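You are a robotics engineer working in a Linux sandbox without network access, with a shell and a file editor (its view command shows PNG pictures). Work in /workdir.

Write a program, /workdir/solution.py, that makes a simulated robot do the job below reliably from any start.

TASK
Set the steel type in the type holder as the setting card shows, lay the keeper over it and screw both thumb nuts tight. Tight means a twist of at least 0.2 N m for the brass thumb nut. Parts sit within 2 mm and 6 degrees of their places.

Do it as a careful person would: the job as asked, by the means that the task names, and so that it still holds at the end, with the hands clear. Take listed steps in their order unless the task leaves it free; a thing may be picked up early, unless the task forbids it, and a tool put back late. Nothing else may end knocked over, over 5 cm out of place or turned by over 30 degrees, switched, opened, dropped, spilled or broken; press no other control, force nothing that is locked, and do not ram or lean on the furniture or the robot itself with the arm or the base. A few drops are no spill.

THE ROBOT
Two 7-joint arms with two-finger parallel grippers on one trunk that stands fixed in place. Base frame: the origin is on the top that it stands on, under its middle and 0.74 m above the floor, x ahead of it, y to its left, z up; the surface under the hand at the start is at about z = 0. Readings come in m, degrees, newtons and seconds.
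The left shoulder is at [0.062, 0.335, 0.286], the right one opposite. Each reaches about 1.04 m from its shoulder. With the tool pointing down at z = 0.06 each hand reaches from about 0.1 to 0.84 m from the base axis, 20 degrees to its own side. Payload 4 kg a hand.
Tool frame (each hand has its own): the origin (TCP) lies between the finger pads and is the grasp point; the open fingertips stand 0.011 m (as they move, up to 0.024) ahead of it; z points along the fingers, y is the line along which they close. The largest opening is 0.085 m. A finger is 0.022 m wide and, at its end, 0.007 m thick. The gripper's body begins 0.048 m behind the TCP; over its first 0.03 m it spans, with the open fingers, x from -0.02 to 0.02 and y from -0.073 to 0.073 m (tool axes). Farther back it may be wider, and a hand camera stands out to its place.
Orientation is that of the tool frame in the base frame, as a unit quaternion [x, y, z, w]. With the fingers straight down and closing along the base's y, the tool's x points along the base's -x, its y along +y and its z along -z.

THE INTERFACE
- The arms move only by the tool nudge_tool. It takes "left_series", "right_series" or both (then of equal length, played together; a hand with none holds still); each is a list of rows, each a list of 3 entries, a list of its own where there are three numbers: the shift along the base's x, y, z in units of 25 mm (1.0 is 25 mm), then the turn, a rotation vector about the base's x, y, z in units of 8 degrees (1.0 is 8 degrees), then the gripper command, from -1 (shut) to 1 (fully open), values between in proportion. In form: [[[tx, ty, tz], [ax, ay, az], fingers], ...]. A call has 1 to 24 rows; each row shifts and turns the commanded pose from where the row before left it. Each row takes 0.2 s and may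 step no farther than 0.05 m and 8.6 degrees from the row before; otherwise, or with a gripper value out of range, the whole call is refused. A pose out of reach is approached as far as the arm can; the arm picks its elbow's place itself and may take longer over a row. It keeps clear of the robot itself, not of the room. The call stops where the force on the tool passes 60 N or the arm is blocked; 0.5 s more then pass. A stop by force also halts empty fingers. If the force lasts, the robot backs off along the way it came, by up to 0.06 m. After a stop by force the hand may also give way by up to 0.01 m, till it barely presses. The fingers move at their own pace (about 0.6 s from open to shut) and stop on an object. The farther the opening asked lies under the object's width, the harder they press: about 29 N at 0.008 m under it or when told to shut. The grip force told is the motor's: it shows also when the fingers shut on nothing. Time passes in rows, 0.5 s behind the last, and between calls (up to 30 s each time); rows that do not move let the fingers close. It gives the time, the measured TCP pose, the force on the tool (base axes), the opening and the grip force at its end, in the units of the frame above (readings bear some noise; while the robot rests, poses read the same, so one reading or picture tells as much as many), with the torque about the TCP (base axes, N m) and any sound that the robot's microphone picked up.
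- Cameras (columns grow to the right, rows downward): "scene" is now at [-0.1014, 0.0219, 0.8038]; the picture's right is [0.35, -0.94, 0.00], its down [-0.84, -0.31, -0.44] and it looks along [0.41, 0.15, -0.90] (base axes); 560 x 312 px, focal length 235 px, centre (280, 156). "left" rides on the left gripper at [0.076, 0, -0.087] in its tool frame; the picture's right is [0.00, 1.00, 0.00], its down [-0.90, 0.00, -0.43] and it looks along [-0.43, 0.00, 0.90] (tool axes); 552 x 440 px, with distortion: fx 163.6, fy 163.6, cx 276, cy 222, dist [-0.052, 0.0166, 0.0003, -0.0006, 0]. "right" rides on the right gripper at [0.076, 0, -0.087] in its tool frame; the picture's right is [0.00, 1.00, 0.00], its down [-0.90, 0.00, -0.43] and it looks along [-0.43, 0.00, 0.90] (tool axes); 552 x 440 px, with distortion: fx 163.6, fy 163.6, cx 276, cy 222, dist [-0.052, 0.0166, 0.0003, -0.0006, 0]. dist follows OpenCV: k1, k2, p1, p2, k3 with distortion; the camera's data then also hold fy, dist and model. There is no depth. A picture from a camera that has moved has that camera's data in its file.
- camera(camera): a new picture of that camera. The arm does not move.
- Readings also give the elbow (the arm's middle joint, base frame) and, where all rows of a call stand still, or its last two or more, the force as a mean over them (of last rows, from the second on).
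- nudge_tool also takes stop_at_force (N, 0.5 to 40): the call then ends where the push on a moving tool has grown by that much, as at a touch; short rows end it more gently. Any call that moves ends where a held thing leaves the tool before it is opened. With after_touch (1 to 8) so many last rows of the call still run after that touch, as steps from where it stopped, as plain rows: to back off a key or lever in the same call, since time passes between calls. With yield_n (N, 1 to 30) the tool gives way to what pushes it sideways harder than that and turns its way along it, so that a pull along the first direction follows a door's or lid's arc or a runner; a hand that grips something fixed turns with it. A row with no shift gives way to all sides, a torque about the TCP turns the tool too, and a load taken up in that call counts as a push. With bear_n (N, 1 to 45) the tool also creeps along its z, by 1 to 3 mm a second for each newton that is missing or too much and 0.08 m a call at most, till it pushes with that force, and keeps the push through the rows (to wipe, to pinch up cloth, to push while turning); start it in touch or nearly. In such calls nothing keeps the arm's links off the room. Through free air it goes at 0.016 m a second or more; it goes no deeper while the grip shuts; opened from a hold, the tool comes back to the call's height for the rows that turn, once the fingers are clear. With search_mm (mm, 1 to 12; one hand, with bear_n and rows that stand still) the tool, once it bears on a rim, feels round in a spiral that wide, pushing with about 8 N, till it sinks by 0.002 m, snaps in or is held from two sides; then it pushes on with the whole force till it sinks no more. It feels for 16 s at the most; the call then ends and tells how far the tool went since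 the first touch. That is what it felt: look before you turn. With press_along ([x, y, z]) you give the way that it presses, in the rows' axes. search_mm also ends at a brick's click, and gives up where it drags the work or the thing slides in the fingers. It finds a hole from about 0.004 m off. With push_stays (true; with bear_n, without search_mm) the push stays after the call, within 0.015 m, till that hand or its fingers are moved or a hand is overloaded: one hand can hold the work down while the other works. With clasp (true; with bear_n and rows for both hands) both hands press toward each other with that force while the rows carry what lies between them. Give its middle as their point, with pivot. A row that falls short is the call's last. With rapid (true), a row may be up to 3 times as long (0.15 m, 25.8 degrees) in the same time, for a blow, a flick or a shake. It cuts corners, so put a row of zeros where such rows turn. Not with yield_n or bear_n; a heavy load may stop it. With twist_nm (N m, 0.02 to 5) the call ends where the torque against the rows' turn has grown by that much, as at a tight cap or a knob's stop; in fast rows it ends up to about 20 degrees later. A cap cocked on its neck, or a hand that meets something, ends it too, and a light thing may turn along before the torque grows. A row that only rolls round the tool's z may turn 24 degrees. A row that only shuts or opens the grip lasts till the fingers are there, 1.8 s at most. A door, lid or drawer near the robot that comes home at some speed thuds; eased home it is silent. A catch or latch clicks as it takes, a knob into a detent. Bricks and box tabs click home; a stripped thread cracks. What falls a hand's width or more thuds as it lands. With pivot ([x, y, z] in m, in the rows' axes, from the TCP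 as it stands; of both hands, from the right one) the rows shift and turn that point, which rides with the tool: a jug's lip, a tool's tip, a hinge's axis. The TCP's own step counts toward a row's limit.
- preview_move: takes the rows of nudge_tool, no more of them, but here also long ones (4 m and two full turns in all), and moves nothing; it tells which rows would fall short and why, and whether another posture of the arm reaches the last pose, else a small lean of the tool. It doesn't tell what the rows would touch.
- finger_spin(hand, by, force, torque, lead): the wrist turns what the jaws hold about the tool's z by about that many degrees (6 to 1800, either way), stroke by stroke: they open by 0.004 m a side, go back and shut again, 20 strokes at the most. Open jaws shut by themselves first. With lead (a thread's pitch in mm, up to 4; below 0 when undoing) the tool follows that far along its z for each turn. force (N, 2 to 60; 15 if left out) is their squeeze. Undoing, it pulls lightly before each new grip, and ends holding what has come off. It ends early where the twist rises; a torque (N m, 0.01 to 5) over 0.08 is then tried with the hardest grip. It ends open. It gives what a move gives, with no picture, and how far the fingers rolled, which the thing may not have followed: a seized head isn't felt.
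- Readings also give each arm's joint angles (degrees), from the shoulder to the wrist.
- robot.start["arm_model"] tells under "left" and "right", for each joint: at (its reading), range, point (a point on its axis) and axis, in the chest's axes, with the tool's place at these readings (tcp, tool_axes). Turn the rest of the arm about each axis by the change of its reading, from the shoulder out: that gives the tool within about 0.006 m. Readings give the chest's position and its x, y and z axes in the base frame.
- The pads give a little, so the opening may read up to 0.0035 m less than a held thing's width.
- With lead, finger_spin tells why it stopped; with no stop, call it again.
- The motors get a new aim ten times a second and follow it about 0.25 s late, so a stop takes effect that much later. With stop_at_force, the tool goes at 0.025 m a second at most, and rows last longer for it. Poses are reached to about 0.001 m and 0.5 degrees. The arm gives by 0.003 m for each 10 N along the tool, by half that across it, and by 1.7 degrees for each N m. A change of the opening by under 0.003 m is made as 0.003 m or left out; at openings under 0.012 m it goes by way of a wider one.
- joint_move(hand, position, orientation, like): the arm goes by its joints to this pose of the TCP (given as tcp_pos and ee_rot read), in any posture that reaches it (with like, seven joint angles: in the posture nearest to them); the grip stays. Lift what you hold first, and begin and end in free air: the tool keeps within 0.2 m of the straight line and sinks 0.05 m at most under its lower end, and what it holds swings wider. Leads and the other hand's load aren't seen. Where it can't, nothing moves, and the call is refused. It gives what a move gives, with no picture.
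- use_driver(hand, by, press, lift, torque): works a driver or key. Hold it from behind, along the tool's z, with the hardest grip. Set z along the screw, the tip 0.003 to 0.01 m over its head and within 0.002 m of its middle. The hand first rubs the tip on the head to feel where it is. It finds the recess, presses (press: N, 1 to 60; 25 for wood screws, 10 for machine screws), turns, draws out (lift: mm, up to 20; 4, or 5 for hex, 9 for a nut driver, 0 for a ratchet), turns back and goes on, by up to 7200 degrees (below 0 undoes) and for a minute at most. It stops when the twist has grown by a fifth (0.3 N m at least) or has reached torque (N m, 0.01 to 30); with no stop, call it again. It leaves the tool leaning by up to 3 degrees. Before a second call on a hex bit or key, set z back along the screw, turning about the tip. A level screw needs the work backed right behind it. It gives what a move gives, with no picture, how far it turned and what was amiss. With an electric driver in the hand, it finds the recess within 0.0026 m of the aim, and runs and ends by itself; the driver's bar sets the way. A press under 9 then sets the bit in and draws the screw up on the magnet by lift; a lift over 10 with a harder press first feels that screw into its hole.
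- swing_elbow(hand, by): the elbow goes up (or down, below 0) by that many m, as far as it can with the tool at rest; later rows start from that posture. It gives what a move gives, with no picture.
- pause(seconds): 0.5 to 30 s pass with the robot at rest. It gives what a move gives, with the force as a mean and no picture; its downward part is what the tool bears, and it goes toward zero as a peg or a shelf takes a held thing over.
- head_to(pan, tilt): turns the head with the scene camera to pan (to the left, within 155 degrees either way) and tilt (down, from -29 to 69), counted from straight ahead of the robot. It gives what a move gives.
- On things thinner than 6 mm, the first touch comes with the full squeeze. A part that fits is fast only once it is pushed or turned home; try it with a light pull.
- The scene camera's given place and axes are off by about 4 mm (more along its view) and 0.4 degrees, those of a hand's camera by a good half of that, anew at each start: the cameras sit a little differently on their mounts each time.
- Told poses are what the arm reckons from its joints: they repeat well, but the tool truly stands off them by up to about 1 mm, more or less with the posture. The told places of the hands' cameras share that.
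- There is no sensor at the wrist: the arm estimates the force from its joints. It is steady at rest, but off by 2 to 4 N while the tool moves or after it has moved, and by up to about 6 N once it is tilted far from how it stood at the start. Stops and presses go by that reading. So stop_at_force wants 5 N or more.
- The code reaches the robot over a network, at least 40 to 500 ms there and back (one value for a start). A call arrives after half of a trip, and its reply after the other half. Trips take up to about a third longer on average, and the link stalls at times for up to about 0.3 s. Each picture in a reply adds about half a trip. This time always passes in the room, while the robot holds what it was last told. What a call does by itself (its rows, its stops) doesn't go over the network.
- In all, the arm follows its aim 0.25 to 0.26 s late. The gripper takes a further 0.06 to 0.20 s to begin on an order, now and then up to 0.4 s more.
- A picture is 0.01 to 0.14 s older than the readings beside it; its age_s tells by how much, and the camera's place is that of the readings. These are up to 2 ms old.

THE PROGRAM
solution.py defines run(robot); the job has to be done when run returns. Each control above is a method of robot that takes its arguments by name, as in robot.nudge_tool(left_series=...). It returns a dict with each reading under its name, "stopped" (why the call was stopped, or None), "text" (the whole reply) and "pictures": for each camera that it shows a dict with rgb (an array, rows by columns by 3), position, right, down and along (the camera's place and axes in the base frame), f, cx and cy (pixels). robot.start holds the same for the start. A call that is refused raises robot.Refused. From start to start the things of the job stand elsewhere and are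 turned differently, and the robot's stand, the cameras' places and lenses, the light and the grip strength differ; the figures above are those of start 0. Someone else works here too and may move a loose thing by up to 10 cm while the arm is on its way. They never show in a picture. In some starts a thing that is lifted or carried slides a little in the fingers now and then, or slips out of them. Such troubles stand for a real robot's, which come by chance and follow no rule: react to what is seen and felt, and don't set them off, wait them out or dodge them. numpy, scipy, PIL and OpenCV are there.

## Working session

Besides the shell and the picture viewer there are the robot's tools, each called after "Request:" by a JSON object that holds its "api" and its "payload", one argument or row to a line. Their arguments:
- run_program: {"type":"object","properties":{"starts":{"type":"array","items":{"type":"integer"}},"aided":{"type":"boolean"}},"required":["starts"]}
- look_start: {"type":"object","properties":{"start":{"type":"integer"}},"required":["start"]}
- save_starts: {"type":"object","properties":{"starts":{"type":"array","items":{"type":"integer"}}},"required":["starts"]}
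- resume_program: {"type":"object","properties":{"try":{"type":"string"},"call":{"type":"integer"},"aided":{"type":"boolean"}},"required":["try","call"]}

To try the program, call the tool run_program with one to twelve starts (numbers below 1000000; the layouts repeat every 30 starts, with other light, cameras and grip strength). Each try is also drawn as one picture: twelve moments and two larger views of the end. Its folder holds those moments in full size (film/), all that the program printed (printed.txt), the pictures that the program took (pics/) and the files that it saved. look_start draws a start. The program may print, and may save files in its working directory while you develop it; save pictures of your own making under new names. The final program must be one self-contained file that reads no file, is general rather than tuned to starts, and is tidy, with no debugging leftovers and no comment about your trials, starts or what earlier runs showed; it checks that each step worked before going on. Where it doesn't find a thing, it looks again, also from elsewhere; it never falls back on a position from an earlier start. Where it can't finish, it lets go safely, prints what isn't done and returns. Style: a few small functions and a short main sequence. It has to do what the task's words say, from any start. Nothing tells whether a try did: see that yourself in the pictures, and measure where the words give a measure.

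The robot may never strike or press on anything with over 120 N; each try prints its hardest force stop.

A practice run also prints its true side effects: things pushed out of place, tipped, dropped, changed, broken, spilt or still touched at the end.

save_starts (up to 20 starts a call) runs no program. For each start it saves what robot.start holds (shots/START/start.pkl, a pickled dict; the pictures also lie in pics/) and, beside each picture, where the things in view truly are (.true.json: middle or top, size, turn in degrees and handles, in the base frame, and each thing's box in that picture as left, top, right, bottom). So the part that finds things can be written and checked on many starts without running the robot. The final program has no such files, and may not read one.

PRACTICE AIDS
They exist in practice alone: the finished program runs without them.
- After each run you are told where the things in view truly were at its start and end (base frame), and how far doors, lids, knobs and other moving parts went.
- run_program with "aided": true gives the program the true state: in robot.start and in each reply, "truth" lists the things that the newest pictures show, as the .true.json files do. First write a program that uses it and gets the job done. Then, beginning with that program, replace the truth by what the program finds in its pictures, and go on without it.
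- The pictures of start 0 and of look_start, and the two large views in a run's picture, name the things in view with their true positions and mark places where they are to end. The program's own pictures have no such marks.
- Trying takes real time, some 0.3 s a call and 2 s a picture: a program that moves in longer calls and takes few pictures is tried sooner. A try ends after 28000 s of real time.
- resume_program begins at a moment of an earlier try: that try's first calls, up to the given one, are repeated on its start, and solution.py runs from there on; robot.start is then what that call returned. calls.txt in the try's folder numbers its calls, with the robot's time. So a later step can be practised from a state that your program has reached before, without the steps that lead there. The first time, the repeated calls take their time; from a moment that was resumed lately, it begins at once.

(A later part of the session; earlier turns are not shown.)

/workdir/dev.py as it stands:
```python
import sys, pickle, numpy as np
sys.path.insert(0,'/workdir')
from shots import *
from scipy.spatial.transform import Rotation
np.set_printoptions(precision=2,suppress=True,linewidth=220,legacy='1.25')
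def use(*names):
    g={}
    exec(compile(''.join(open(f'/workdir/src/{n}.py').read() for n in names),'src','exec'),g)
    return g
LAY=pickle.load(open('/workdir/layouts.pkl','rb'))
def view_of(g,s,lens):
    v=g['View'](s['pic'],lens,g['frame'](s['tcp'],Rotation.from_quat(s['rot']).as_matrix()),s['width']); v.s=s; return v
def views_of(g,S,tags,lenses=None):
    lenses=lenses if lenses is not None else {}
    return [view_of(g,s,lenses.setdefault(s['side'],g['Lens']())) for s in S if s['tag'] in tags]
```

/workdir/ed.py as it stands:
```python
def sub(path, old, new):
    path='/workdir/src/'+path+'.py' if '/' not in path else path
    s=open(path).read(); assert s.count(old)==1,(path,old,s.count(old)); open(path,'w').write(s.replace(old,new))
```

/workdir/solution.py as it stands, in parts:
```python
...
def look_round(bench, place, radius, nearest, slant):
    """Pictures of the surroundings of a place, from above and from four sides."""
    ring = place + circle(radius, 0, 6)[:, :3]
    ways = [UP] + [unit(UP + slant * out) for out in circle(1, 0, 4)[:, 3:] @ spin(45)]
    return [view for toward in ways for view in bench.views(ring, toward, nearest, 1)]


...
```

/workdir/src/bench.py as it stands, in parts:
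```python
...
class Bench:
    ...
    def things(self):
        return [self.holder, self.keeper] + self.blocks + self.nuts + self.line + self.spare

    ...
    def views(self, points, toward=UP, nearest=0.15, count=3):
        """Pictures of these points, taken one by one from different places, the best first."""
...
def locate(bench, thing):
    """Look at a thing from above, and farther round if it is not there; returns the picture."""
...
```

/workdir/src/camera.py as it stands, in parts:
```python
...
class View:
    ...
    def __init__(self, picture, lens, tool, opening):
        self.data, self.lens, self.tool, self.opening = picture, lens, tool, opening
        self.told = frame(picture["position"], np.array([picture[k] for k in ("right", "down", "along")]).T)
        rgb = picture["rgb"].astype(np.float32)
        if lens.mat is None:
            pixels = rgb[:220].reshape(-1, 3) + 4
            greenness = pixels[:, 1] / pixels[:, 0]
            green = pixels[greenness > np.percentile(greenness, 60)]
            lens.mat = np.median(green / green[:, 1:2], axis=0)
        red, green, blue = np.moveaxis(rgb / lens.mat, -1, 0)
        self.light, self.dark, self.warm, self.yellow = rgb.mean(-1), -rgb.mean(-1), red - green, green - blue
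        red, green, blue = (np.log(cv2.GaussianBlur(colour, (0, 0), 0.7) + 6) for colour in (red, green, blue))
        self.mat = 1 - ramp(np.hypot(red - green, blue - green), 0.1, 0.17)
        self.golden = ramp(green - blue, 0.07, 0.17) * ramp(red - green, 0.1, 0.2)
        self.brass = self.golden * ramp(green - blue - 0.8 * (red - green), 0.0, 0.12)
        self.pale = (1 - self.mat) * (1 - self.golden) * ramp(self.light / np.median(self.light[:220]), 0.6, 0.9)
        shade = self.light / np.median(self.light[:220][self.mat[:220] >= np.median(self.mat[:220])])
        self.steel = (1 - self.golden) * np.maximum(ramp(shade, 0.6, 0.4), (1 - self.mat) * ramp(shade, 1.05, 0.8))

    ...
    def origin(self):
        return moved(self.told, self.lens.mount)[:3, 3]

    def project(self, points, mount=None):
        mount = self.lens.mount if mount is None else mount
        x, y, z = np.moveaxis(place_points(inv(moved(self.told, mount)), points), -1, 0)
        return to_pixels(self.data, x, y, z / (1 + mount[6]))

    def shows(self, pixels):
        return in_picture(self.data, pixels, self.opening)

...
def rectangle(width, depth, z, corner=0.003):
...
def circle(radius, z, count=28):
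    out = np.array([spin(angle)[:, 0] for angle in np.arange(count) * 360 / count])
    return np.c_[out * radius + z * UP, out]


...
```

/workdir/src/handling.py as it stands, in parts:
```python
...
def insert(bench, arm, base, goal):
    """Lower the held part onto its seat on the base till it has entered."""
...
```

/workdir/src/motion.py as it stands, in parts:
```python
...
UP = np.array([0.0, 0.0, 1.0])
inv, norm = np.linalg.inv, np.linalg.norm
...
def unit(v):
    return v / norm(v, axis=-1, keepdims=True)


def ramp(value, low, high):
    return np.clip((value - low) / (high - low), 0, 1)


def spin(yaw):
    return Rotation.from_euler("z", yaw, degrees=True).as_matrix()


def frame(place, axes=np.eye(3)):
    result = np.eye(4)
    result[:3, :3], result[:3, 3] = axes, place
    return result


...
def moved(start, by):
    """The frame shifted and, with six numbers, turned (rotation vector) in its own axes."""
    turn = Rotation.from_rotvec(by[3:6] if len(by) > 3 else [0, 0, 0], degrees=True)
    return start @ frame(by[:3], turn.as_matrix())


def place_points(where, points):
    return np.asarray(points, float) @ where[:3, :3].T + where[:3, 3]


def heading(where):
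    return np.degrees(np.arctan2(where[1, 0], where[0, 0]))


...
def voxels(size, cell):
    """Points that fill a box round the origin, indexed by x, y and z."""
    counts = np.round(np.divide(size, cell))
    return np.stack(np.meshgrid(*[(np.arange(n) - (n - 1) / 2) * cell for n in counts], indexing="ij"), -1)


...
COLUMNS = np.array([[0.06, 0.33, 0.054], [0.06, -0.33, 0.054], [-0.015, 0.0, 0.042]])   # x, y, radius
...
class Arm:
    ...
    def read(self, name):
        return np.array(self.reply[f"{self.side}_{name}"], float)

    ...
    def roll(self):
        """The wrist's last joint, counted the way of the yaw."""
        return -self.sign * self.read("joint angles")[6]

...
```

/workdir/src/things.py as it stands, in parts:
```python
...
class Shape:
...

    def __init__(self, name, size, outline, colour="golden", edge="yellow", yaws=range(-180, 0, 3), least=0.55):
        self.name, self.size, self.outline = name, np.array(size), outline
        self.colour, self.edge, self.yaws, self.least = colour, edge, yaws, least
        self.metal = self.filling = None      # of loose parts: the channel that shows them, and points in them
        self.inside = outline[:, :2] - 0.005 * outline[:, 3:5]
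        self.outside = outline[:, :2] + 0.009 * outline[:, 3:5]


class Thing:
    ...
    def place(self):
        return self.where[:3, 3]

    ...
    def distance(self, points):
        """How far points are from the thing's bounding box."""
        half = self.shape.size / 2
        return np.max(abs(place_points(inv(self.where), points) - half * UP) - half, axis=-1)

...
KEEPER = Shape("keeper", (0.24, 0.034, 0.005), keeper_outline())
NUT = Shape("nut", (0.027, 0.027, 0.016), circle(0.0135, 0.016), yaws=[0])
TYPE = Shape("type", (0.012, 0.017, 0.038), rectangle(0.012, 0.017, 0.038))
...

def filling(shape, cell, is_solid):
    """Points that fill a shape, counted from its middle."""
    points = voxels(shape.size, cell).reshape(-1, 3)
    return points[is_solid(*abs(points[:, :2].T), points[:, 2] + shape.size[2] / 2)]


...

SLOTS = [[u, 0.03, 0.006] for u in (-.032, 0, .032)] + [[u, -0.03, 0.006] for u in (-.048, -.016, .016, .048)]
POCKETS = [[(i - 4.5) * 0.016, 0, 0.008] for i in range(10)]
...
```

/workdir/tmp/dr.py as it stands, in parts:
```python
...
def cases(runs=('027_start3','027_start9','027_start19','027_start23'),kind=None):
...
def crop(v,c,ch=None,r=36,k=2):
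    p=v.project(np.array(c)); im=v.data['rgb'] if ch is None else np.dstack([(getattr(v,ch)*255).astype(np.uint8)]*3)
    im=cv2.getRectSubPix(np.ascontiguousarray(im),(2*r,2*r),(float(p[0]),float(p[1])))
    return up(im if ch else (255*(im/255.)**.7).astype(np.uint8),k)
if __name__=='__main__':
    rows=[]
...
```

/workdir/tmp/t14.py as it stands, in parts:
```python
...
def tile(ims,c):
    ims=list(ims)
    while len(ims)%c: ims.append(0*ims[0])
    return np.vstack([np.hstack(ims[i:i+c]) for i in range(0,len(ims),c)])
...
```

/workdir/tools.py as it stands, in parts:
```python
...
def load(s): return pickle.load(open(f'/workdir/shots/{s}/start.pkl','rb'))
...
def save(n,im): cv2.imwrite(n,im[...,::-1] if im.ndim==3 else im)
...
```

View /workdir/tmp/a.png

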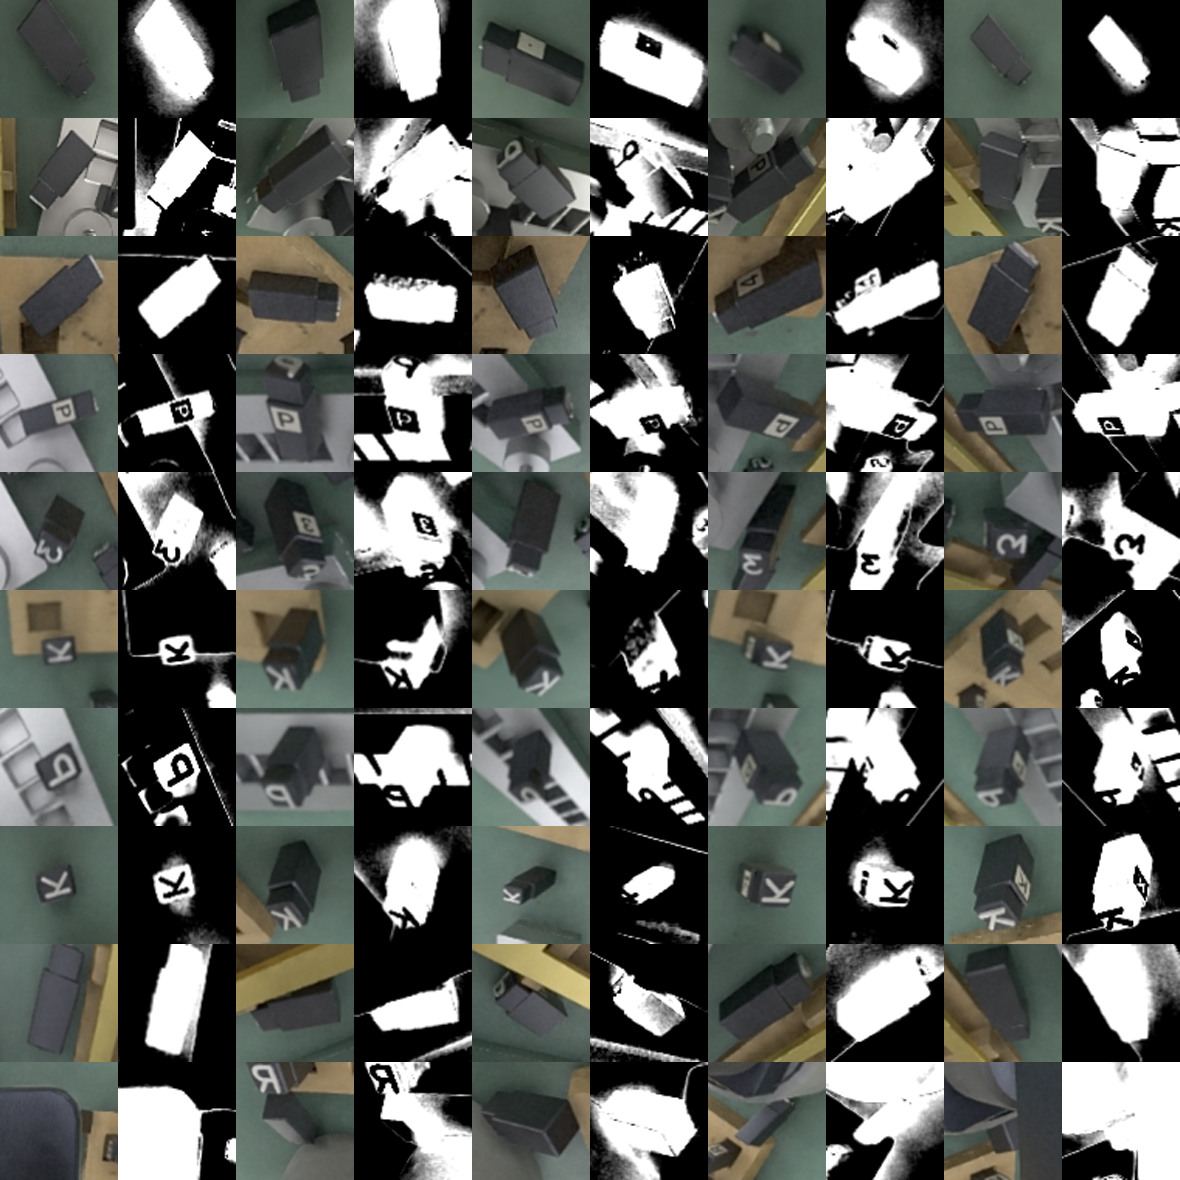

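```bash
cd /workdir && cat > tmp/e3.py <<'EOF'
from ed import sub
s=open('src/things.py').read()
a=s.index('\ndef filling('); b=s.index('SLOTS = [[u')
s=s[:a]+s[b:]
s=s.replace('''        self.metal = self.filling = None      # of loose parts: the channel that shows them, and points in them
''','')
s=s.replace('''colour="golden", edge="yellow", yaws=range(-180, 0, 3), least=0.55):''','''colour="golden", edge="yellow", yaws=range(-180, 0, 3), least=0.55):''')
open('src/things.py','w').write(s)
sub('camera','''        self.brass =''','''        self.glow, self.tint = green, 0.6 * (green - blue) - 0.2 * (red - green)
        self.brass =''')
EOF
./py tmp/e3.py; sed -n '/^BOARD_FACE/,/^KEEPER_ON/p' src/things.py
cat > src/rescue.py <<'EOF'


# ---------------------------------------------------------------- parts that have fallen
# A border is an array of rows, each of four vectors: a point on an edge, the direction in which the
# picture gets brighter there, and the normals of the faces that must be seen and not seen for that.

Solid = namedtuple("Solid", "metal contrast filling border")


def prism_border(corners, low, high, ends=(-1, 1), gap=0.004):
    """The border of an upright prism with these corners (anticlockwise), as it shows against a brighter ground."""
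    corners = np.c_[corners, np.zeros(len(corners))]
    sides = np.roll(corners, -1, axis=0) - corners
    normals, rows = unit(np.cross(sides, UP)), []
    for corner, side, normal, earlier in zip(corners, sides, normals, np.roll(normals, 1, axis=0)):
        edges = [(corner + low * UP, (high - low) * UP, earlier)]
        edges += [(corner + (high if end > 0 else low) * UP, side, end * UP) for end in ends]
        for start, edge, other in edges:
            count = max(1, round(norm(edge) / gap))
            for point in start + (np.arange(count)[:, None] + 0.5) / count * edge:
                rows += [[point, unit(normal + other), *faces] for faces in ((normal, other), (other, normal))]
    return np.array(rows)


def box_border(width, depth, *heights, **options):
    return prism_border(np.array([[1, 1], [-1, 1], [-1, -1], [1, -1]]) * [width / 2, depth / 2], *heights, **options)


def label_border():
    """The border of the pale label on the front of a type."""
    front = frame([0, -TYPE.size[1] / 2, 0.0215], Rotation.from_euler("x", 90, degrees=True).as_matrix())
    return np.array([[place_points(front, row[:3]), -front[:3, :3] @ row[3:], front[:3, 2], -front[:3, 2]]
                     for row in rectangle(0.0086, 0.0086, 0, corner=0.001)[::2]])


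def filling(shape, cell, is_solid):
    points = voxels(shape.size, cell).reshape(-1, 3) + shape.size * UP / 2
    return points[is_solid(*abs(points.T))]


SOLIDS = {
    TYPE: Solid("steel", ("glow", 1), filling(TYPE, 0.003, lambda x, y, z: (z < 0.028) | (y < 0.0063)),
                np.r_[box_border(0.012, 0.017, 0, 0.028), box_border(0.012, 0.0126, 0.028, 0.038, [1]), label_border()]),
    NUT: Solid("brass", ("tint", -1), filling(NUT, 0.0035, lambda x, y, z: np.hypot(x, y) < np.where(z < 0.006, 0.009, 0.013)),
               np.r_[prism_border(circle(0.0137, 0, 16)[:, :2], 0.006, 0.016, gap=0.006),
                     prism_border(circle(0.009, 0, 12)[:, :2], 0, 0.006, [-1], gap=0.006)]),
    KEEPER: Solid("brass", ("tint", -1), filling(KEEPER, 0.005, lambda x, y, z: (x > 0.082) | (y > 0.007)),
                  box_border(0.24, 0.034, 0, 0.005, gap=0.012))}


def look_round(bench, place, radius, nearest, slant):
    """Pictures of the surroundings of a place, from above and from four sides."""
    ring = place + circle(radius, 0, 6)[:, :3]
    ways = [UP] + [unit(UP + slant * out) for out in circle(1, 0, 4)[:, 3:] @ spin(45)]
    return [view for toward in ways for view in bench.views(ring, toward, nearest, 1)]


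def occupancy(views, metal, points, others):
    """How well pictures agree that points are of a metal: 1 all do, 0 unseen or explained by other things."""
    alike = [other for other in others if other.shape in SOLIDS and SOLIDS[other.shape].metal == metal]
    total = np.zeros(len(points))
    for view in views:
        evidence = 2.5 * getattr(view, metal) - 1.5
        for other in alike:
            box = np.r_[other.corners(0.001), other.corners(0.001) - other.where[:3, 2] * other.shape.size[2]]
            cv2.fillConvexPoly(evidence, cv2.convexHull(view.project(box).round().astype(np.int32)), 0.0)
        pixels = view.project(points)
        clear = view.shows(pixels)
        for other in others:
            if other not in alike:
                below = (other.corners()[:, 2].max() - points[:, 2:]) / (view.origin[2] - points[:, 2:])
                clear &= (below[:, 0] < 0) | (other.distance(points + (view.origin - points) * below) > 0.001)
        total += clear * map_coordinates(evidence, pixels[:, ::-1].T, order=1)
    return total / len(views)


class Space:
    """The space over a place on the bench as some pictures show it, into which a shape can be fitted."""

    def __init__(self, views, shape, others, place, reach, cell):
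        self.views, self.size, self.solid, self.cell = views, shape.size, SOLIDS[shape], cell
        self.points = voxels([2 * reach, 2 * reach, 0.084], cell) + [*place[:2], 0.036]
        others = [other for other in others if other.distance(place) < 1.5 * reach + 0.04]
        self.values = occupancy(views, self.solid.metal, self.points.reshape(-1, 3), others).reshape(self.points.shape[:3])
        self.values[self.points[..., 2] < 0] = -1

    def filled(self, frames, blur):
        """For each frame, how well the shape's inside is of its metal."""
        inside = frames[:, None, :3, 3] + self.solid.filling @ frames[:, :3, :3].transpose(0, 2, 1)
        cells = np.moveaxis(inside - self.points[0, 0, 0], -1, 0) / self.cell
        return map_coordinates(gaussian_filter(self.values, blur / self.cell), cells, order=1, cval=-1).mean(1)

    def bordered(self, frames, blur):
        """For each frame, how clearly the shape's border shows."""
        point, way, seen, unseen = np.moveaxis(np.einsum("nij,bkj->nbki", frames[:, :3, :3], self.solid.border), 2, 0)
        point, (channel, sign), total = point + frames[:, None, :3, 3], self.solid.contrast, 0
        for view in self.views:
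            toward = unit(view.origin - point)
            which, row = np.nonzero((np.sum(toward * seen, -1) > 0.1) & (np.sum(toward * unseen, -1) < 0.1))
            dim, bright = (view.project(point[which, row] + side * (0.001 + blur) * way[which, row]) for side in (-1, 1))
            rise = np.subtract(*(map_coordinates(getattr(view, channel), at[:, ::-1].T, order=1) for at in (bright, dim)))
            total += np.bincount(which, view.shows(dim) * (np.tanh(sign * rise / 0.3) - 0.25), len(frames))
        return 5 * total / len(self.views) / len(self.solid.border)

    def fit(self, frames, steps):
        """Improve guesses of the shape's frame by ever smaller random changes; returns the best score and frame."""
        chance, middle = np.random.default_rng(0), frame(self.size * UP / 2)
        for step in steps:
            scores = self.filled(frames, 0.3 * step) + self.bordered(frames, 0.4 * step)
            best = np.argsort(-scores)[:40].repeat(10)
            by = chance.normal(size=(len(best), 6)) * step * (np.arange(len(best)) % 10 > 0)[:, None]
            changes = np.tile(np.eye(4), (len(best), 1, 1))
            changes[:, :3, 3] = by[:, :3] * np.sqrt(self.size / self.size.min()) / 2
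            changes[:, :3, :3] = Rotation.from_rotvec(by[:, 3:] / np.sqrt(self.size @ self.size - self.size ** 2)).as_matrix()
            frames = frames[best] @ middle @ changes @ inv(middle)
        return scores.max(), frames[0]

    def find(self):
        weights = ramp(gaussian_filter(self.values, 0.002 / self.cell), 0.0, 1.0).ravel() ** 3 + 1e-9
        starts = np.random.default_rng(0).choice(len(weights), 4000, p=weights / weights.sum())
        frames = np.array([frame(point, turn) for point, turn in
                           zip(self.points.reshape(-1, 3)[starts], Rotation.random(len(starts), 0).as_matrix())])
        return self.fit(frames @ frame(-self.size * UP / 2), np.geomspace(0.012, 0.0005, 20))

    def find_way_up(self, where):
        """Try a frame in all the ways in which the shape looks much the same."""
        middle = frame(self.size * UP / 2)
        return sorted((self.fit((moved(moved(where @ middle, [0, 0, 0, 0, 0, turn]), [0, 0, 0, flip, 0, 0]) @ inv(middle))[None],
                                np.geomspace(0.004, 0.0003, 9)) + ((turn, flip),) for turn in range(0, 360, 90) for flip in (0, 180)), key=lambda found: -found[0])


def look_for(bench, part):
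    locate(bench, bench.holder)
EOF
cat > tmp/d4.py <<'EOF'
import sys,time; sys.path.insert(0,'/workdir/tmp')
from dr import *
def tilt(w): return np.degrees(np.arccos(np.clip(w[2,2],-1,1)))
def draw(v,shape,w,c,r=36,k=2.4):
    im=crop(v,c,None,r,k); p0=v.project(np.array(c))
    B=SOLIDS[shape].border; P=place_points(w,B[:,0]); d=unit(v.origin-P); on=(np.sum(d*(B[:,2]@w[:3,:3].T),1)>.1)&(np.sum(d*(B[:,3]@w[:3,:3].T),1)<.1)
    for q in (v.project(P[on])-p0+r)*k: cv2.circle(im,tuple(q.round().astype(int).tolist()),1,(255,0,0),-1)
    return im
def all_cases(only=()):
    done={}
    for name,b,part,t,far,near in cases():
        run=name.split('.')[0]; i=b.things.index(part)
        for j,w in done.get(run,{}).items(): b.things[j].where=w
        if name in FIT: done.setdefault(run,{})[i]=FIT[name]
        if name=='19.5' or (only and name not in only): continue
        yield name,b,part,t,far,near,done.setdefault(run,{}),i
import os
FIT=pickle.load(open('/workdir/tmp/fit.pkl','rb')) if os.path.exists('/workdir/tmp/fit.pkl') else {}
if __name__=='__main__':
  rows=[]
  for name,b,part,t,far,near,done,i in all_cases(sys.argv[1:]):
    others=[o for o in b.things if o is not part]; t0=time.time()
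    sh=part.shape; half=sh.size.max()/2
    s1,w1=Space(far,sh,others,part.middle*[1,1,0],.13+half,.003).find(); m1=Thing(sh,w1).middle; t1=time.time()
    S=Space(near,sh,others,np.array(t['centre'])+[.004,-.003,0],.025+half,.0015 if half<.1 else .0025)
    R=S.find_way_up(S.find()[1]); s2,w2,_=R[0]; m2=Thing(sh,w2).middle
    FIT[name]=done[i]=w2
    print(name,sh.name,f'far {s1:.2f}',np.round((m1-t['centre'])*1e3),f'{tilt(w1):.0f} | near {s2:.2f} {S.bordered(w2[None],0)[0]:.2f}',np.round((m2-t['centre'])*1e3,1),f"tilt {tilt(w2):.0f}/{t['tilt']} yaw {heading(w2):.0f}/{t['yaw']:.0f} up",w2[2,:3],[(round(r[0],2),r[2]) for r in R[:3]],f"t {t1-t0:.0f} {time.time()-t1:.0f}",flush=True)
    rows.append(np.hstack([cv2.resize(draw(v,sh,w2,t['centre'],*((36,2.4) if half<.1 else (130,1))),(120,120),interpolation=cv2.INTER_AREA) for v in near]))
  pickle.dump(FIT,open('tmp/fit.pkl','wb'))
  if len(rows)%2: rows.append(rows[0]*0)
  save('tmp/a.png',np.vstack([np.hstack(rows[i:i+2]) for i in range(0,len(rows),2)]))
EOF
./py tmp/d4.py
```

```text
BOARD_FACE = moved(np.eye(4), [0, 0, 0, 60, 0, 0])


SLOTS = [[u, 0.03, 0.006] for u in (-.032, 0, .032)] + [[u, -0.03, 0.006] for u in (-.048, -.016, .016, .048)]
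POCKETS = [[(i - 4.5) * 0.016, 0, 0.008] for i in range(10)]
STUDS = [[-0.105, 0, 0.053], [0.105, 0, 0.053]]
KEEPER_ON_REST, KEEPER_SEATED = 0.0178, 0.0365
3.0 type far 1.19 [-0. -2.  1.] 95 | near 1.34 0.38 [-0.3 -1.9  0.4] tilt 87/90 yaw 117/-47 up [-1.   -0.02  0.05] [(1.34, (0, 0)), (1.24, (180, 0)), (1.14, (90, 0))] t 3 7
3.1 type far 1.11 [-0. -2.  1.] 2 | near 1.17 0.49 [-0.3 -1.7  0.4] tilt 2/0 yaw -87/-87 up [-0.02 -0.02  1.  ] [(1.17, (0, 0)), (1.02, (180, 0)), (1.0, (180, 180))] t 3 7
3.2 type far 1.18 [-113.   90.    5.] 105 | near 1.29 0.39 [-0.4  0.1 -0.3] tilt 90/90 yaw -172/-75 up [ 1.   -0.06  0.01] [(1.29, (0, 0)), (1.19, (180, 0)), (1.08, (270, 0))] t 3 7
3.3 type far 1.18 [-69. -96. -20.] 92 | near 0.90 0.20 [-0.4 -2.6  1. ] tilt 90/90 yaw 156/22 up [-0.99  0.17 -0.01] [(0.9, (0, 0)), (0.87, (180, 0)), (0.84, (270, 180))] t 3 7
3.4 type far 1.11 [1. 0. 3.] 96 | near 1.09 0.32 [-0.3 -0.2 -0.6] tilt 90/90 yaw 18/102 up [ 1.   -0.03 -0.  ] [(1.09, (0, 0)), (0.96, (180, 0)), (0.93, (90, 180))] t 3 8
3.5 nut far 1.11 [-1. -3.  3.] 165 | near 1.18 0.25 [-0.5 -2.7  1.6] tilt 171/180 yaw -22/160 up [ 0.1  -0.12 -0.99] [(1.18, (0, 0)), (1.17, (90, 0)), (1.17, (270, 0))] t 4 7
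9.0 type far 1.25 [ 1.  0. -0.] 93 | near 1.25 0.29 [ 0.6  0.8 -0.3] tilt 92/90 yaw -33/-35 up [-0.13  0.99 -0.03] [(1.25, (0, 0)), (1.21, (180, 180)), (1.13, (180, 0))] t 4 8
9.1 type far 1.02 [-1. -1.  3.] 95 | near 1.40 0.46 [ 0.1  0.6 -0.1] tilt 92/90 yaw -73/-78 up [-1.   -0.   -0.04] [(1.4, (0, 0)), (1.32, (180, 0)), (1.16, (90, 0))] t 3 6
9.2 type far 0.85 [-2. -0.  3.] 105 | near 1.16 0.46 [-1.5  1.   0.5] tilt 93/90 yaw 123/62 up [-0.99 -0.15 -0.05] [(1.16, (0, 0)), (1.06, (180, 0)), (1.0, (90, 0))] t 3 7
9.3 type far 0.98 [-168.  -45.   35.] 95 | near 1.09 0.47 [-0.4  0.4 -0.1] tilt 94/90 yaw -107/-104 up [-0.01 -1.   -0.07] [(1.09, (0, 0)), (0.87, (180, 180)), (0.83, (0, 180))] t 3 7
9.4 type far 0.99 [-2.  1. -0.] 21 | near 1.11 0.39 [-0.5 -0.1 -2.4] tilt 29/27 yaw 18/32 up [0.47 0.13 0.87] [(1.11, (0, 0)), (0.98, (180, 0)), (0.97, (180, 180))] t 3 8
9.5 nut far 1.15 [-1. -1.  7.] 153 | near 1.19 0.22 [-0.3  0.3  0.1] tilt 3/0 yaw -47/-109 up [ 0.02 -0.05  1.  ] [(1.19, (270, 180)), (1.19, (180, 180)), (1.19, (90, 180))] t 4 6
9.6 keeper far 0.84 [ 1.  1. -4.] 4 | near 0.91 -0.04 [ 0.2  1.4 -2. ] tilt 1/0 yaw -82/-82 up [-0.01  0.02  1.  ] [(0.91, (180, 0)), (0.91, (0, 0)), (0.91, (0, 180))] t 8 10
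19.0 type far 1.14 [-0. -0.  0.] 2 | near 1.34 0.54 [-0.4 -0.3 -0.3] tilt 1/0 yaw -92/-95 up [ 0.01 -0.02  1.  ] [(1.34, (0, 0)), (1.14, (180, 0)), (1.03, (270, 0))] t 3 6
19.1 type far 0.42 [-3.  4. -1.] 23 | near 0.59 0.41 [-0.6 -1.   0.6] tilt 1/0 yaw -101/-97 up [ 0.01 -0.    1.  ] [(0.59, (0, 0)), (0.48, (0, 180)), (0.44, (180, 0))] t 5 7
19.2 type far 1.14 [-1.  1.  2.] 94 | near 1.24 0.33 [-1.2  0.7  2.1] tilt 81/90 yaw 79/24 up [-0.96  0.21  0.16] [(1.24, (0, 0)), (1.21, (180, 0)), (1.13, (180, 180))] t 3 7
19.3 type far 0.95 [-0. -0. -2.] 1 | near 1.24 0.56 [-0.3 -0.3 -0.8] tilt 1/0 yaw -94/-91 up [-0.    0.01  1.  ] [(1.24, (0, 0)), (1.1, (180, 0)), (0.97, (0, 180))] t 3 8
19.4 type far 1.06 [-64.   1.  48.] 50 | near 1.19 0.41 [-1.  -0.1 -0.7] tilt 90/90 yaw -90/-162 up [-1.   -0.01 -0.  ] [(1.19, (0, 0)), (1.03, (180, 0)), (0.96, (90, 0))] t 3 7
19.6 keeper far 0.90 [-0. -1. -2.] 1 | near 0.87 -0.04 [ 0.4  0.7 -3.2] tilt 180/180 yaw 77/-103 up [ 0.  0. -1.] [(0.87, (180, 0)), (0.87, (0, 0)), (0.87, (180, 180))] t 7 8
23.0 type far 1.26 [-0.  2.  0.] 84 | near 1.29 0.35 [-0.9  0.1 -0.7] tilt 91/90 yaw 158/-24 up [-1.   -0.06 -0.02] [(1.29, (0, 0)), (1.21, (180, 0)), (1.18, (90, 0))] t 3 6
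23.1 type far 0.89 [-2.  0.  0.] 0 | near 1.05 0.42 [-1.1  0.2 -0.4] tilt 2/0 yaw -92/-91 up [-0.   -0.03  1.  ] [(1.05, (0, 0)), (0.82, (180, 0)), (0.78, (90, 0))] t 3 7
23.2 type far 1.21 [-97. -10.  33.] 57 | near 1.14 0.41 [-0.5  0.1 -0.4] tilt 94/90 yaw 76/86 up [ 1.   -0.02 -0.06] [(1.14, (0, 0)), (0.99, (180, 0)), (0.95, (270, 0))] t 3 6
23.3 type far 1.01 [ 0. -1.  1.] 94 | near 1.22 0.29 [-1.3  0.1 -0.4] tilt 87/90 yaw -162/0 up [ 1.   -0.02  0.05] [(1.22, (0, 0)), (1.07, (90, 180)), (1.07, (270, 0))] t 3 6
23.4 type far 1.22 [-2. -0.  2.] 94 | near 1.06 0.25 [-1.1  0.3  0.6] tilt 93/90 yaw 144/-108 up [ 0.98  0.19 -0.06] [(1.06, (0, 0)), (1.06, (180, 0)), (0.94, (270, 0))] t 3 6
23.5 type far 1.17 [-41.  10.  42.] 88 | near 1.04 0.07 [-30.2 -16.1  39.1] tilt 95/119 yaw -177/-94 up [ 0.66  0.74 -0.09] [(1.04, (0, 0)), (1.0, (270, 0)), (0.99, (180, 180))] t 3 6
23.6 nut far 1.05 [-2.  1.  2.] 173 | near 1.19 0.23 [-0.9 -0.1  0.1] tilt 178/180 yaw 57/101 up [-0.03 -0.03 -1.  ] [(1.19, (270, 0)), (1.19, (0, 0)), (1.19, (90, 0))] t 3 5
23.7 keeper far 0.66 [ 2. -2. 18.] 130 | near 0.75 -0.05 [ 0.1 -0.7 -1.8] tilt 142/140 yaw 96/-84 up [-0.01  0.61 -0.79] [(0.75, (180, 0)), (0.75, (0, 180)), (0.75, (0, 0))] t 7 9
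```

View /workdir/tmp/a.png

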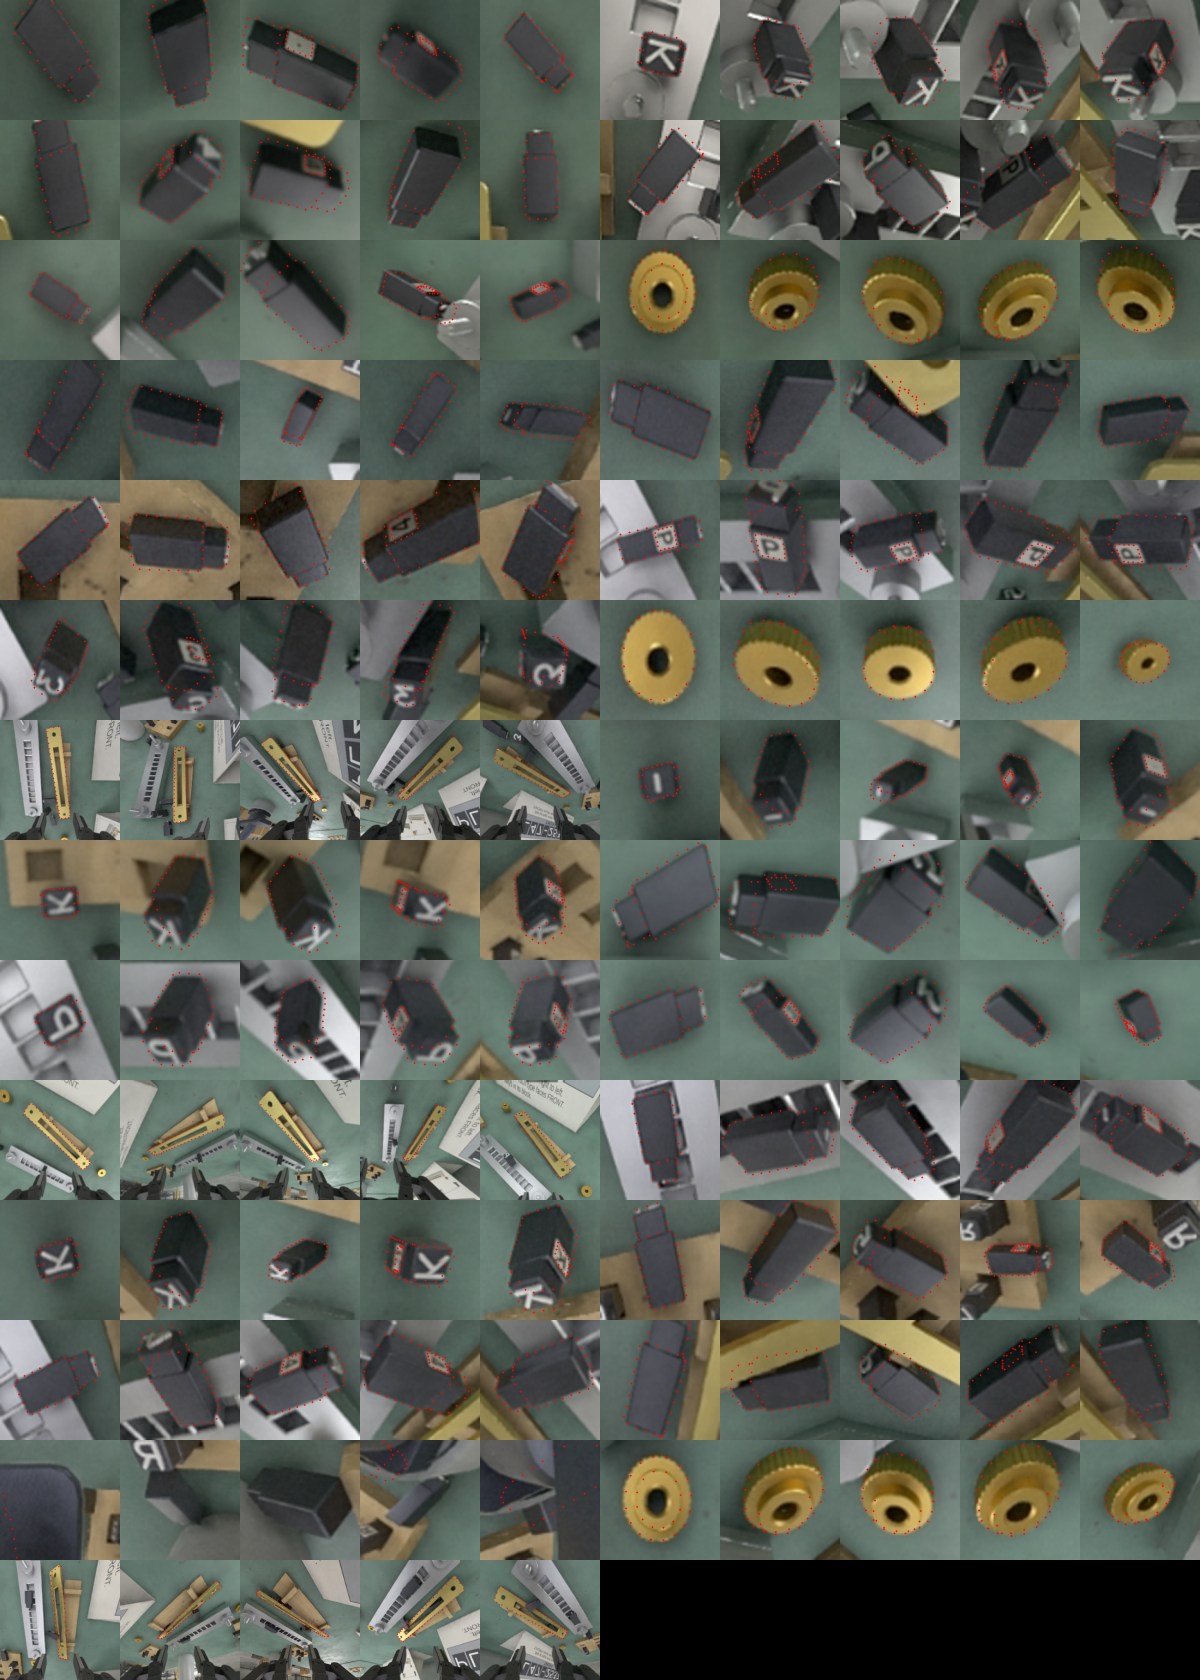

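```bash
cd /workdir && cat > tmp/d6.py <<'EOF'
import sys,time; sys.path.insert(0,'/workdir/tmp')
from d4 import *
for name,b,part,t,far,near,done,i in all_cases(['9.6','19.6']):
    S=Space(near,KEEPER,[],np.array(t['centre']),.145,.0025); w=FIT[name]
    Z=np.arange(-4,7)*.001; F=np.array([frame(z*UP)@w for z in Z])
    print(name,S.filled(F,0),S.bordered(F,0),S.bordered(F,.001))
    v=near[0]; p=v.project(place_points(w,[[.1,y,.005] for y in np.arange(.012,.024,.001)])); print(map_coordinates(v.tint,p[:,::-1].T,order=1), v.origin)
EOF
./py tmp/d6.py
```

```text
9.6 [0.83 0.87 0.9  0.92 0.92 0.92 0.91 0.88 0.85 0.8  0.74] [-0.16 -0.12 -0.08 -0.05 -0.04 -0.05 -0.09 -0.14 -0.19 -0.24 -0.26] [-0.01  0.05  0.1   0.13  0.13  0.11  0.07  0.02 -0.04 -0.1  -0.15]
[ 0.22  0.21  0.2   0.18  0.15  0.14  0.12  0.08  0.04  0.   -0.   -0.01] [0.27 0.12 0.24]
19.6 [0.77 0.83 0.85 0.88 0.89 0.88 0.88 0.85 0.82 0.77 0.71] [-0.15 -0.12 -0.08 -0.06 -0.04 -0.05 -0.07 -0.1  -0.14 -0.19 -0.22] [-0.    0.05  0.09  0.12  0.13  0.12  0.1   0.05  0.   -0.05 -0.1 ]
[0.23 0.22 0.22 0.21 0.19 0.17 0.14 0.12 0.08 0.04 0.02 0.01] [0.36 0.14 0.25]
```

```bash
cd /workdir && cat > tmp/e4.py <<'EOF'
from ed import sub
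sub('camera','''        self.glow, self.tint = green, 0.6 * (green - blue) - 0.2 * (red - green)
''','''        self.green, self.blue = green, 2 * (blue - green)
''')
sub('camera','''        self.steel = (1 - self.golden) * np.maximum(ramp(shade, 0.6, 0.4), (1 - self.mat) * ramp(shade, 1.05, 0.8))''',
'''        self.steel = np.maximum(0.7 * ramp(shade, 0.6, 0.4), (1 - self.golden) * (1 - self.mat) * ramp(shade, 1.1, 0.85))''')
sub('rescue','("glow", 1)','"green"')
s=open('src/rescue.py').read().replace('("tint", -1)','"blue"')
s=s.replace('''        point, (channel, sign), total = point + frames[:, None, :3, 3], self.solid.contrast, 0''','''        point, total = point + frames[:, None, :3, 3], 0''')
s=s.replace('getattr(view, channel), at','getattr(view, self.solid.contrast), at').replace('sign * rise','rise')
s=s.replace('return 5 * total','return 8 * total')
s=s.replace('''        self.values[self.points[..., 2] < 0] = -1
''','''        to_robot = norm(self.points[..., None, :2] - COLUMNS[:, :2], axis=-1) - COLUMNS[:, 2]
        self.values[(self.points[..., 2] < 0) | (to_robot.min(-1) < 0.035)] = -1
''')
open('src/rescue.py','w').write(s)
EOF
./py tmp/e4.py; ./py tmp/d4.py | cut -c1-200
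```

```text
3.0 type far 1.57 [-0. -2.  0.] 91 | near 1.49 0.61 [-0.4 -1.9  0.4] tilt 87/90 yaw 156/-47 up [-1.    0.02  0.05] [(1.49, (0, 0)), (1.32, (180, 0)), (1.21, (90, 0))] t 3 7
3.1 type far 1.43 [-0. -2.  2.] 1 | near 1.37 0.77 [-0.4 -1.6  0.4] tilt 2/0 yaw -85/-87 up [-0.01 -0.02  1.  ] [(1.37, (0, 0)), (1.16, (0, 180)), (1.14, (180, 0))] t 3 7
3.2 type far 1.44 [-1. -1.  2.] 90 | near 1.44 0.62 [-0.4 -0.1  0.1] tilt 94/90 yaw -114/-75 up [ 1.   -0.05 -0.07] [(1.44, (0, 0)), (1.31, (180, 0)), (1.16, (270, 0))] t 3 7
3.3 type far 1.24 [-68. -96. -18.] 106 | near 1.06 0.35 [-1.  -2.7  0.7] tilt 97/90 yaw -177/22 up [-0.97  0.2  -0.12] [(1.06, (0, 0)), (1.02, (270, 180)), (1.0, (180, 0))] t 3 8
3.4 type far 1.23 [ 1. -0.  2.] 96 | near 1.22 0.51 [-0.4 -0.3  0.1] tilt 89/90 yaw 2/102 up [ 1.   -0.09  0.02] [(1.22, (0, 0)), (1.05, (180, 0)), (1.04, (270, 0))] t 3 8
3.5 nut far 1.80 [ 1. -4.  4.] 158 | near 1.78 0.87 [ 0.2 -3.6  2.7] tilt 163/180 yaw 42/160 up [ 0.07 -0.29 -0.95] [(1.78, (180, 0)), (1.78, (0, 0)), (1.78, (270, 0))] t 4 7
9.0 type far 1.34 [ 0.  0. -0.] 90 | near 1.35 0.50 [ 0.5  0.7 -0.8] tilt 92/90 yaw -34/-35 up [-0.15  0.99 -0.03] [(1.35, (0, 0)), (1.28, (180, 180)), (1.14, (180, 0))] t 3 7
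9.1 type far 1.19 [-1. -1.  3.] 95 | near 1.57 0.74 [ 0.2  0.7 -0.1] tilt 91/90 yaw -32/-78 up [-1.   -0.02 -0.02] [(1.57, (0, 0)), (1.46, (180, 0)), (1.25, (90, 0))] t 3 8
9.2 type far 1.30 [-1.  1.  1.] 89 | near 1.60 0.72 [-1.4  0.7  0.7] tilt 94/90 yaw 50/62 up [-1.    0.   -0.07] [(1.6, (0, 0)), (1.45, (180, 0)), (1.31, (90, 0))] t 3 8
9.3 type far 0.95 [-11.   2.  -2.] 14 | near 1.38 0.75 [-0.3  0.6 -0.2] tilt 93/90 yaw -106/-104 up [-0.05 -1.   -0.05] [(1.38, (0, 0)), (0.96, (180, 180)), (0.93, (0, 180))] t 3 7
9.4 type far 1.08 [-0.  0. -2.] 21 | near 1.12 0.61 [-0.2 -0.3 -1.9] tilt 29/27 yaw 18/32 up [0.47 0.13 0.87] [(1.12, (0, 0)), (0.94, (180, 180)), (0.93, (90, 180))] t 3 7
9.5 nut far 1.83 [-1. -1.  8.] 151 | near 1.77 0.83 [0.3 1.5 5.5] tilt 158/0 yaw -150/-109 up [ 0.36 -0.12 -0.92] [(1.77, (90, 0)), (1.77, (180, 0)), (1.76, (0, 0))] t 3 8
9.6 keeper far 1.59 [ 1.  1. -4.] 175 | near 1.70 0.71 [ 0.7  0.4 -1.8] tilt 2/0 yaw -81/-82 up [-0.01  0.04  1.  ] [(1.7, (180, 0)), (1.7, (0, 0)), (1.7, (0, 180))] t 8 10
19.0 type far 1.14 [-0. -0.  0.] 1 | near 1.31 0.86 [-0.2 -0.4 -0.3] tilt 2/0 yaw -93/-95 up [ 0.03 -0.02  1.  ] [(1.31, (0, 0)), (0.99, (180, 0)), (0.89, (270, 0))] t 3 7
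19.1 type far 0.45 [ -4.  10. -16.] 135 | near 0.99 0.71 [-0.6 -0.5  0.1] tilt 2/0 yaw -96/-97 up [-0.03 -0.01  1.  ] [(0.99, (0, 0)), (0.77, (0, 180)), (0.74, (180, 0))] t 5 6
19.2 type far 1.31 [-2.  1.  3.] 82 | near 1.34 0.51 [-1.3  0.7  2.6] tilt 81/90 yaw 82/24 up [-0.96  0.23  0.16] [(1.34, (0, 0)), (1.28, (180, 0)), (1.19, (90, 0))] t 3 7
19.3 type far 1.26 [-0. -0. -1.] 1 | near 1.53 0.89 [-0.2 -0.1 -0.8] tilt 1/0 yaw -93/-91 up [-0.02  0.    1.  ] [(1.53, (0, 0)), (1.29, (180, 0)), (1.15, (0, 180))] t 3 8
19.4 type far 1.26 [-0. -0.  0.] 88 | near 1.38 0.66 [-0.9 -0.1 -0.4] tilt 90/90 yaw -72/-162 up [-1.   -0.02 -0.  ] [(1.38, (0, 0)), (1.17, (180, 0)), (1.12, (90, 0))] t 3 8
19.6 keeper far 1.71 [-0. -1. -2.] 0 | near 1.69 0.73 [ 0.3  0.9 -2.8] tilt 180/180 yaw 78/-103 up [ 0. -0. -1.] [(1.69, (0, 180)), (1.68, (180, 0)), (1.68, (180, 180))] t 8 8
23.0 type far 1.45 [1. 2. 1.] 83 | near 1.52 0.56 [-0.9  0.2 -0.3] tilt 90/90 yaw -177/-24 up [-1.   -0.05  0.01] [(1.52, (0, 0)), (1.38, (90, 0)), (1.36, (180, 0))] t 3 6
23.1 type far 0.61 [   5. -111.    0.] 126 | near 1.00 0.65 [-1.  -0.  -0.1] tilt 2/0 yaw -93/-91 up [ 0.01 -0.03  1.  ] [(1.0, (0, 0)), (0.67, (180, 0)), (0.59, (180, 180))] t 3 7
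23.2 type far 1.50 [-1. -0.  0.] 90 | near 1.50 0.66 [-0.6  0.3 -0.9] tilt 94/90 yaw 50/86 up [ 1.   -0.06 -0.07] [(1.5, (180, 0)), (1.28, (0, 0)), (1.18, (90, 0))] t 3 7
23.3 type far 1.17 [-2. -0.  3.] 94 | near 1.41 0.50 [-1.1 -0.  -0.8] tilt 86/90 yaw 177/0 up [ 1.   -0.    0.07] [(1.41, (0, 0)), (1.16, (270, 0)), (1.16, (180, 0))] t 3 7
23.4 type far 1.38 [-1.  0.  1.] 94 | near 1.23 0.41 [-1.1  0.5  0.6] tilt 93/90 yaw 152/-108 up [ 0.96  0.26 -0.05] [(1.23, (0, 0)), (1.23, (180, 0)), (1.08, (0, 180))] t 3 6
23.5 type far 0.96 [8. 0. 7.] 163 | near 0.73 0.15 [ 7.2 -1.3  3.5] tilt 37/119 yaw 130/-94 up [0.3  0.53 0.79] [(0.73, (0, 0)), (0.67, (270, 0)), (0.62, (90, 0))] t 3 7
23.6 nut far 1.75 [-1.  2.  2.] 163 | near 1.78 0.88 [-2.2  0.7  1.5] tilt 164/180 yaw 81/101 up [-0.2   0.19 -0.96] [(1.78, (270, 0)), (1.78, (180, 0)), (1.78, (0, 0))] t 4 7
23.7 keeper far 1.63 [-1.  1.  0.] 140 | near 1.59 0.74 [ 0.2 -0.7 -1.3] tilt 143/140 yaw -84/-84 up [ 0.01 -0.6  -0.8 ] [(1.59, (0, 0)), (1.59, (0, 180)), (1.59, (180, 0))] t 8 10
```

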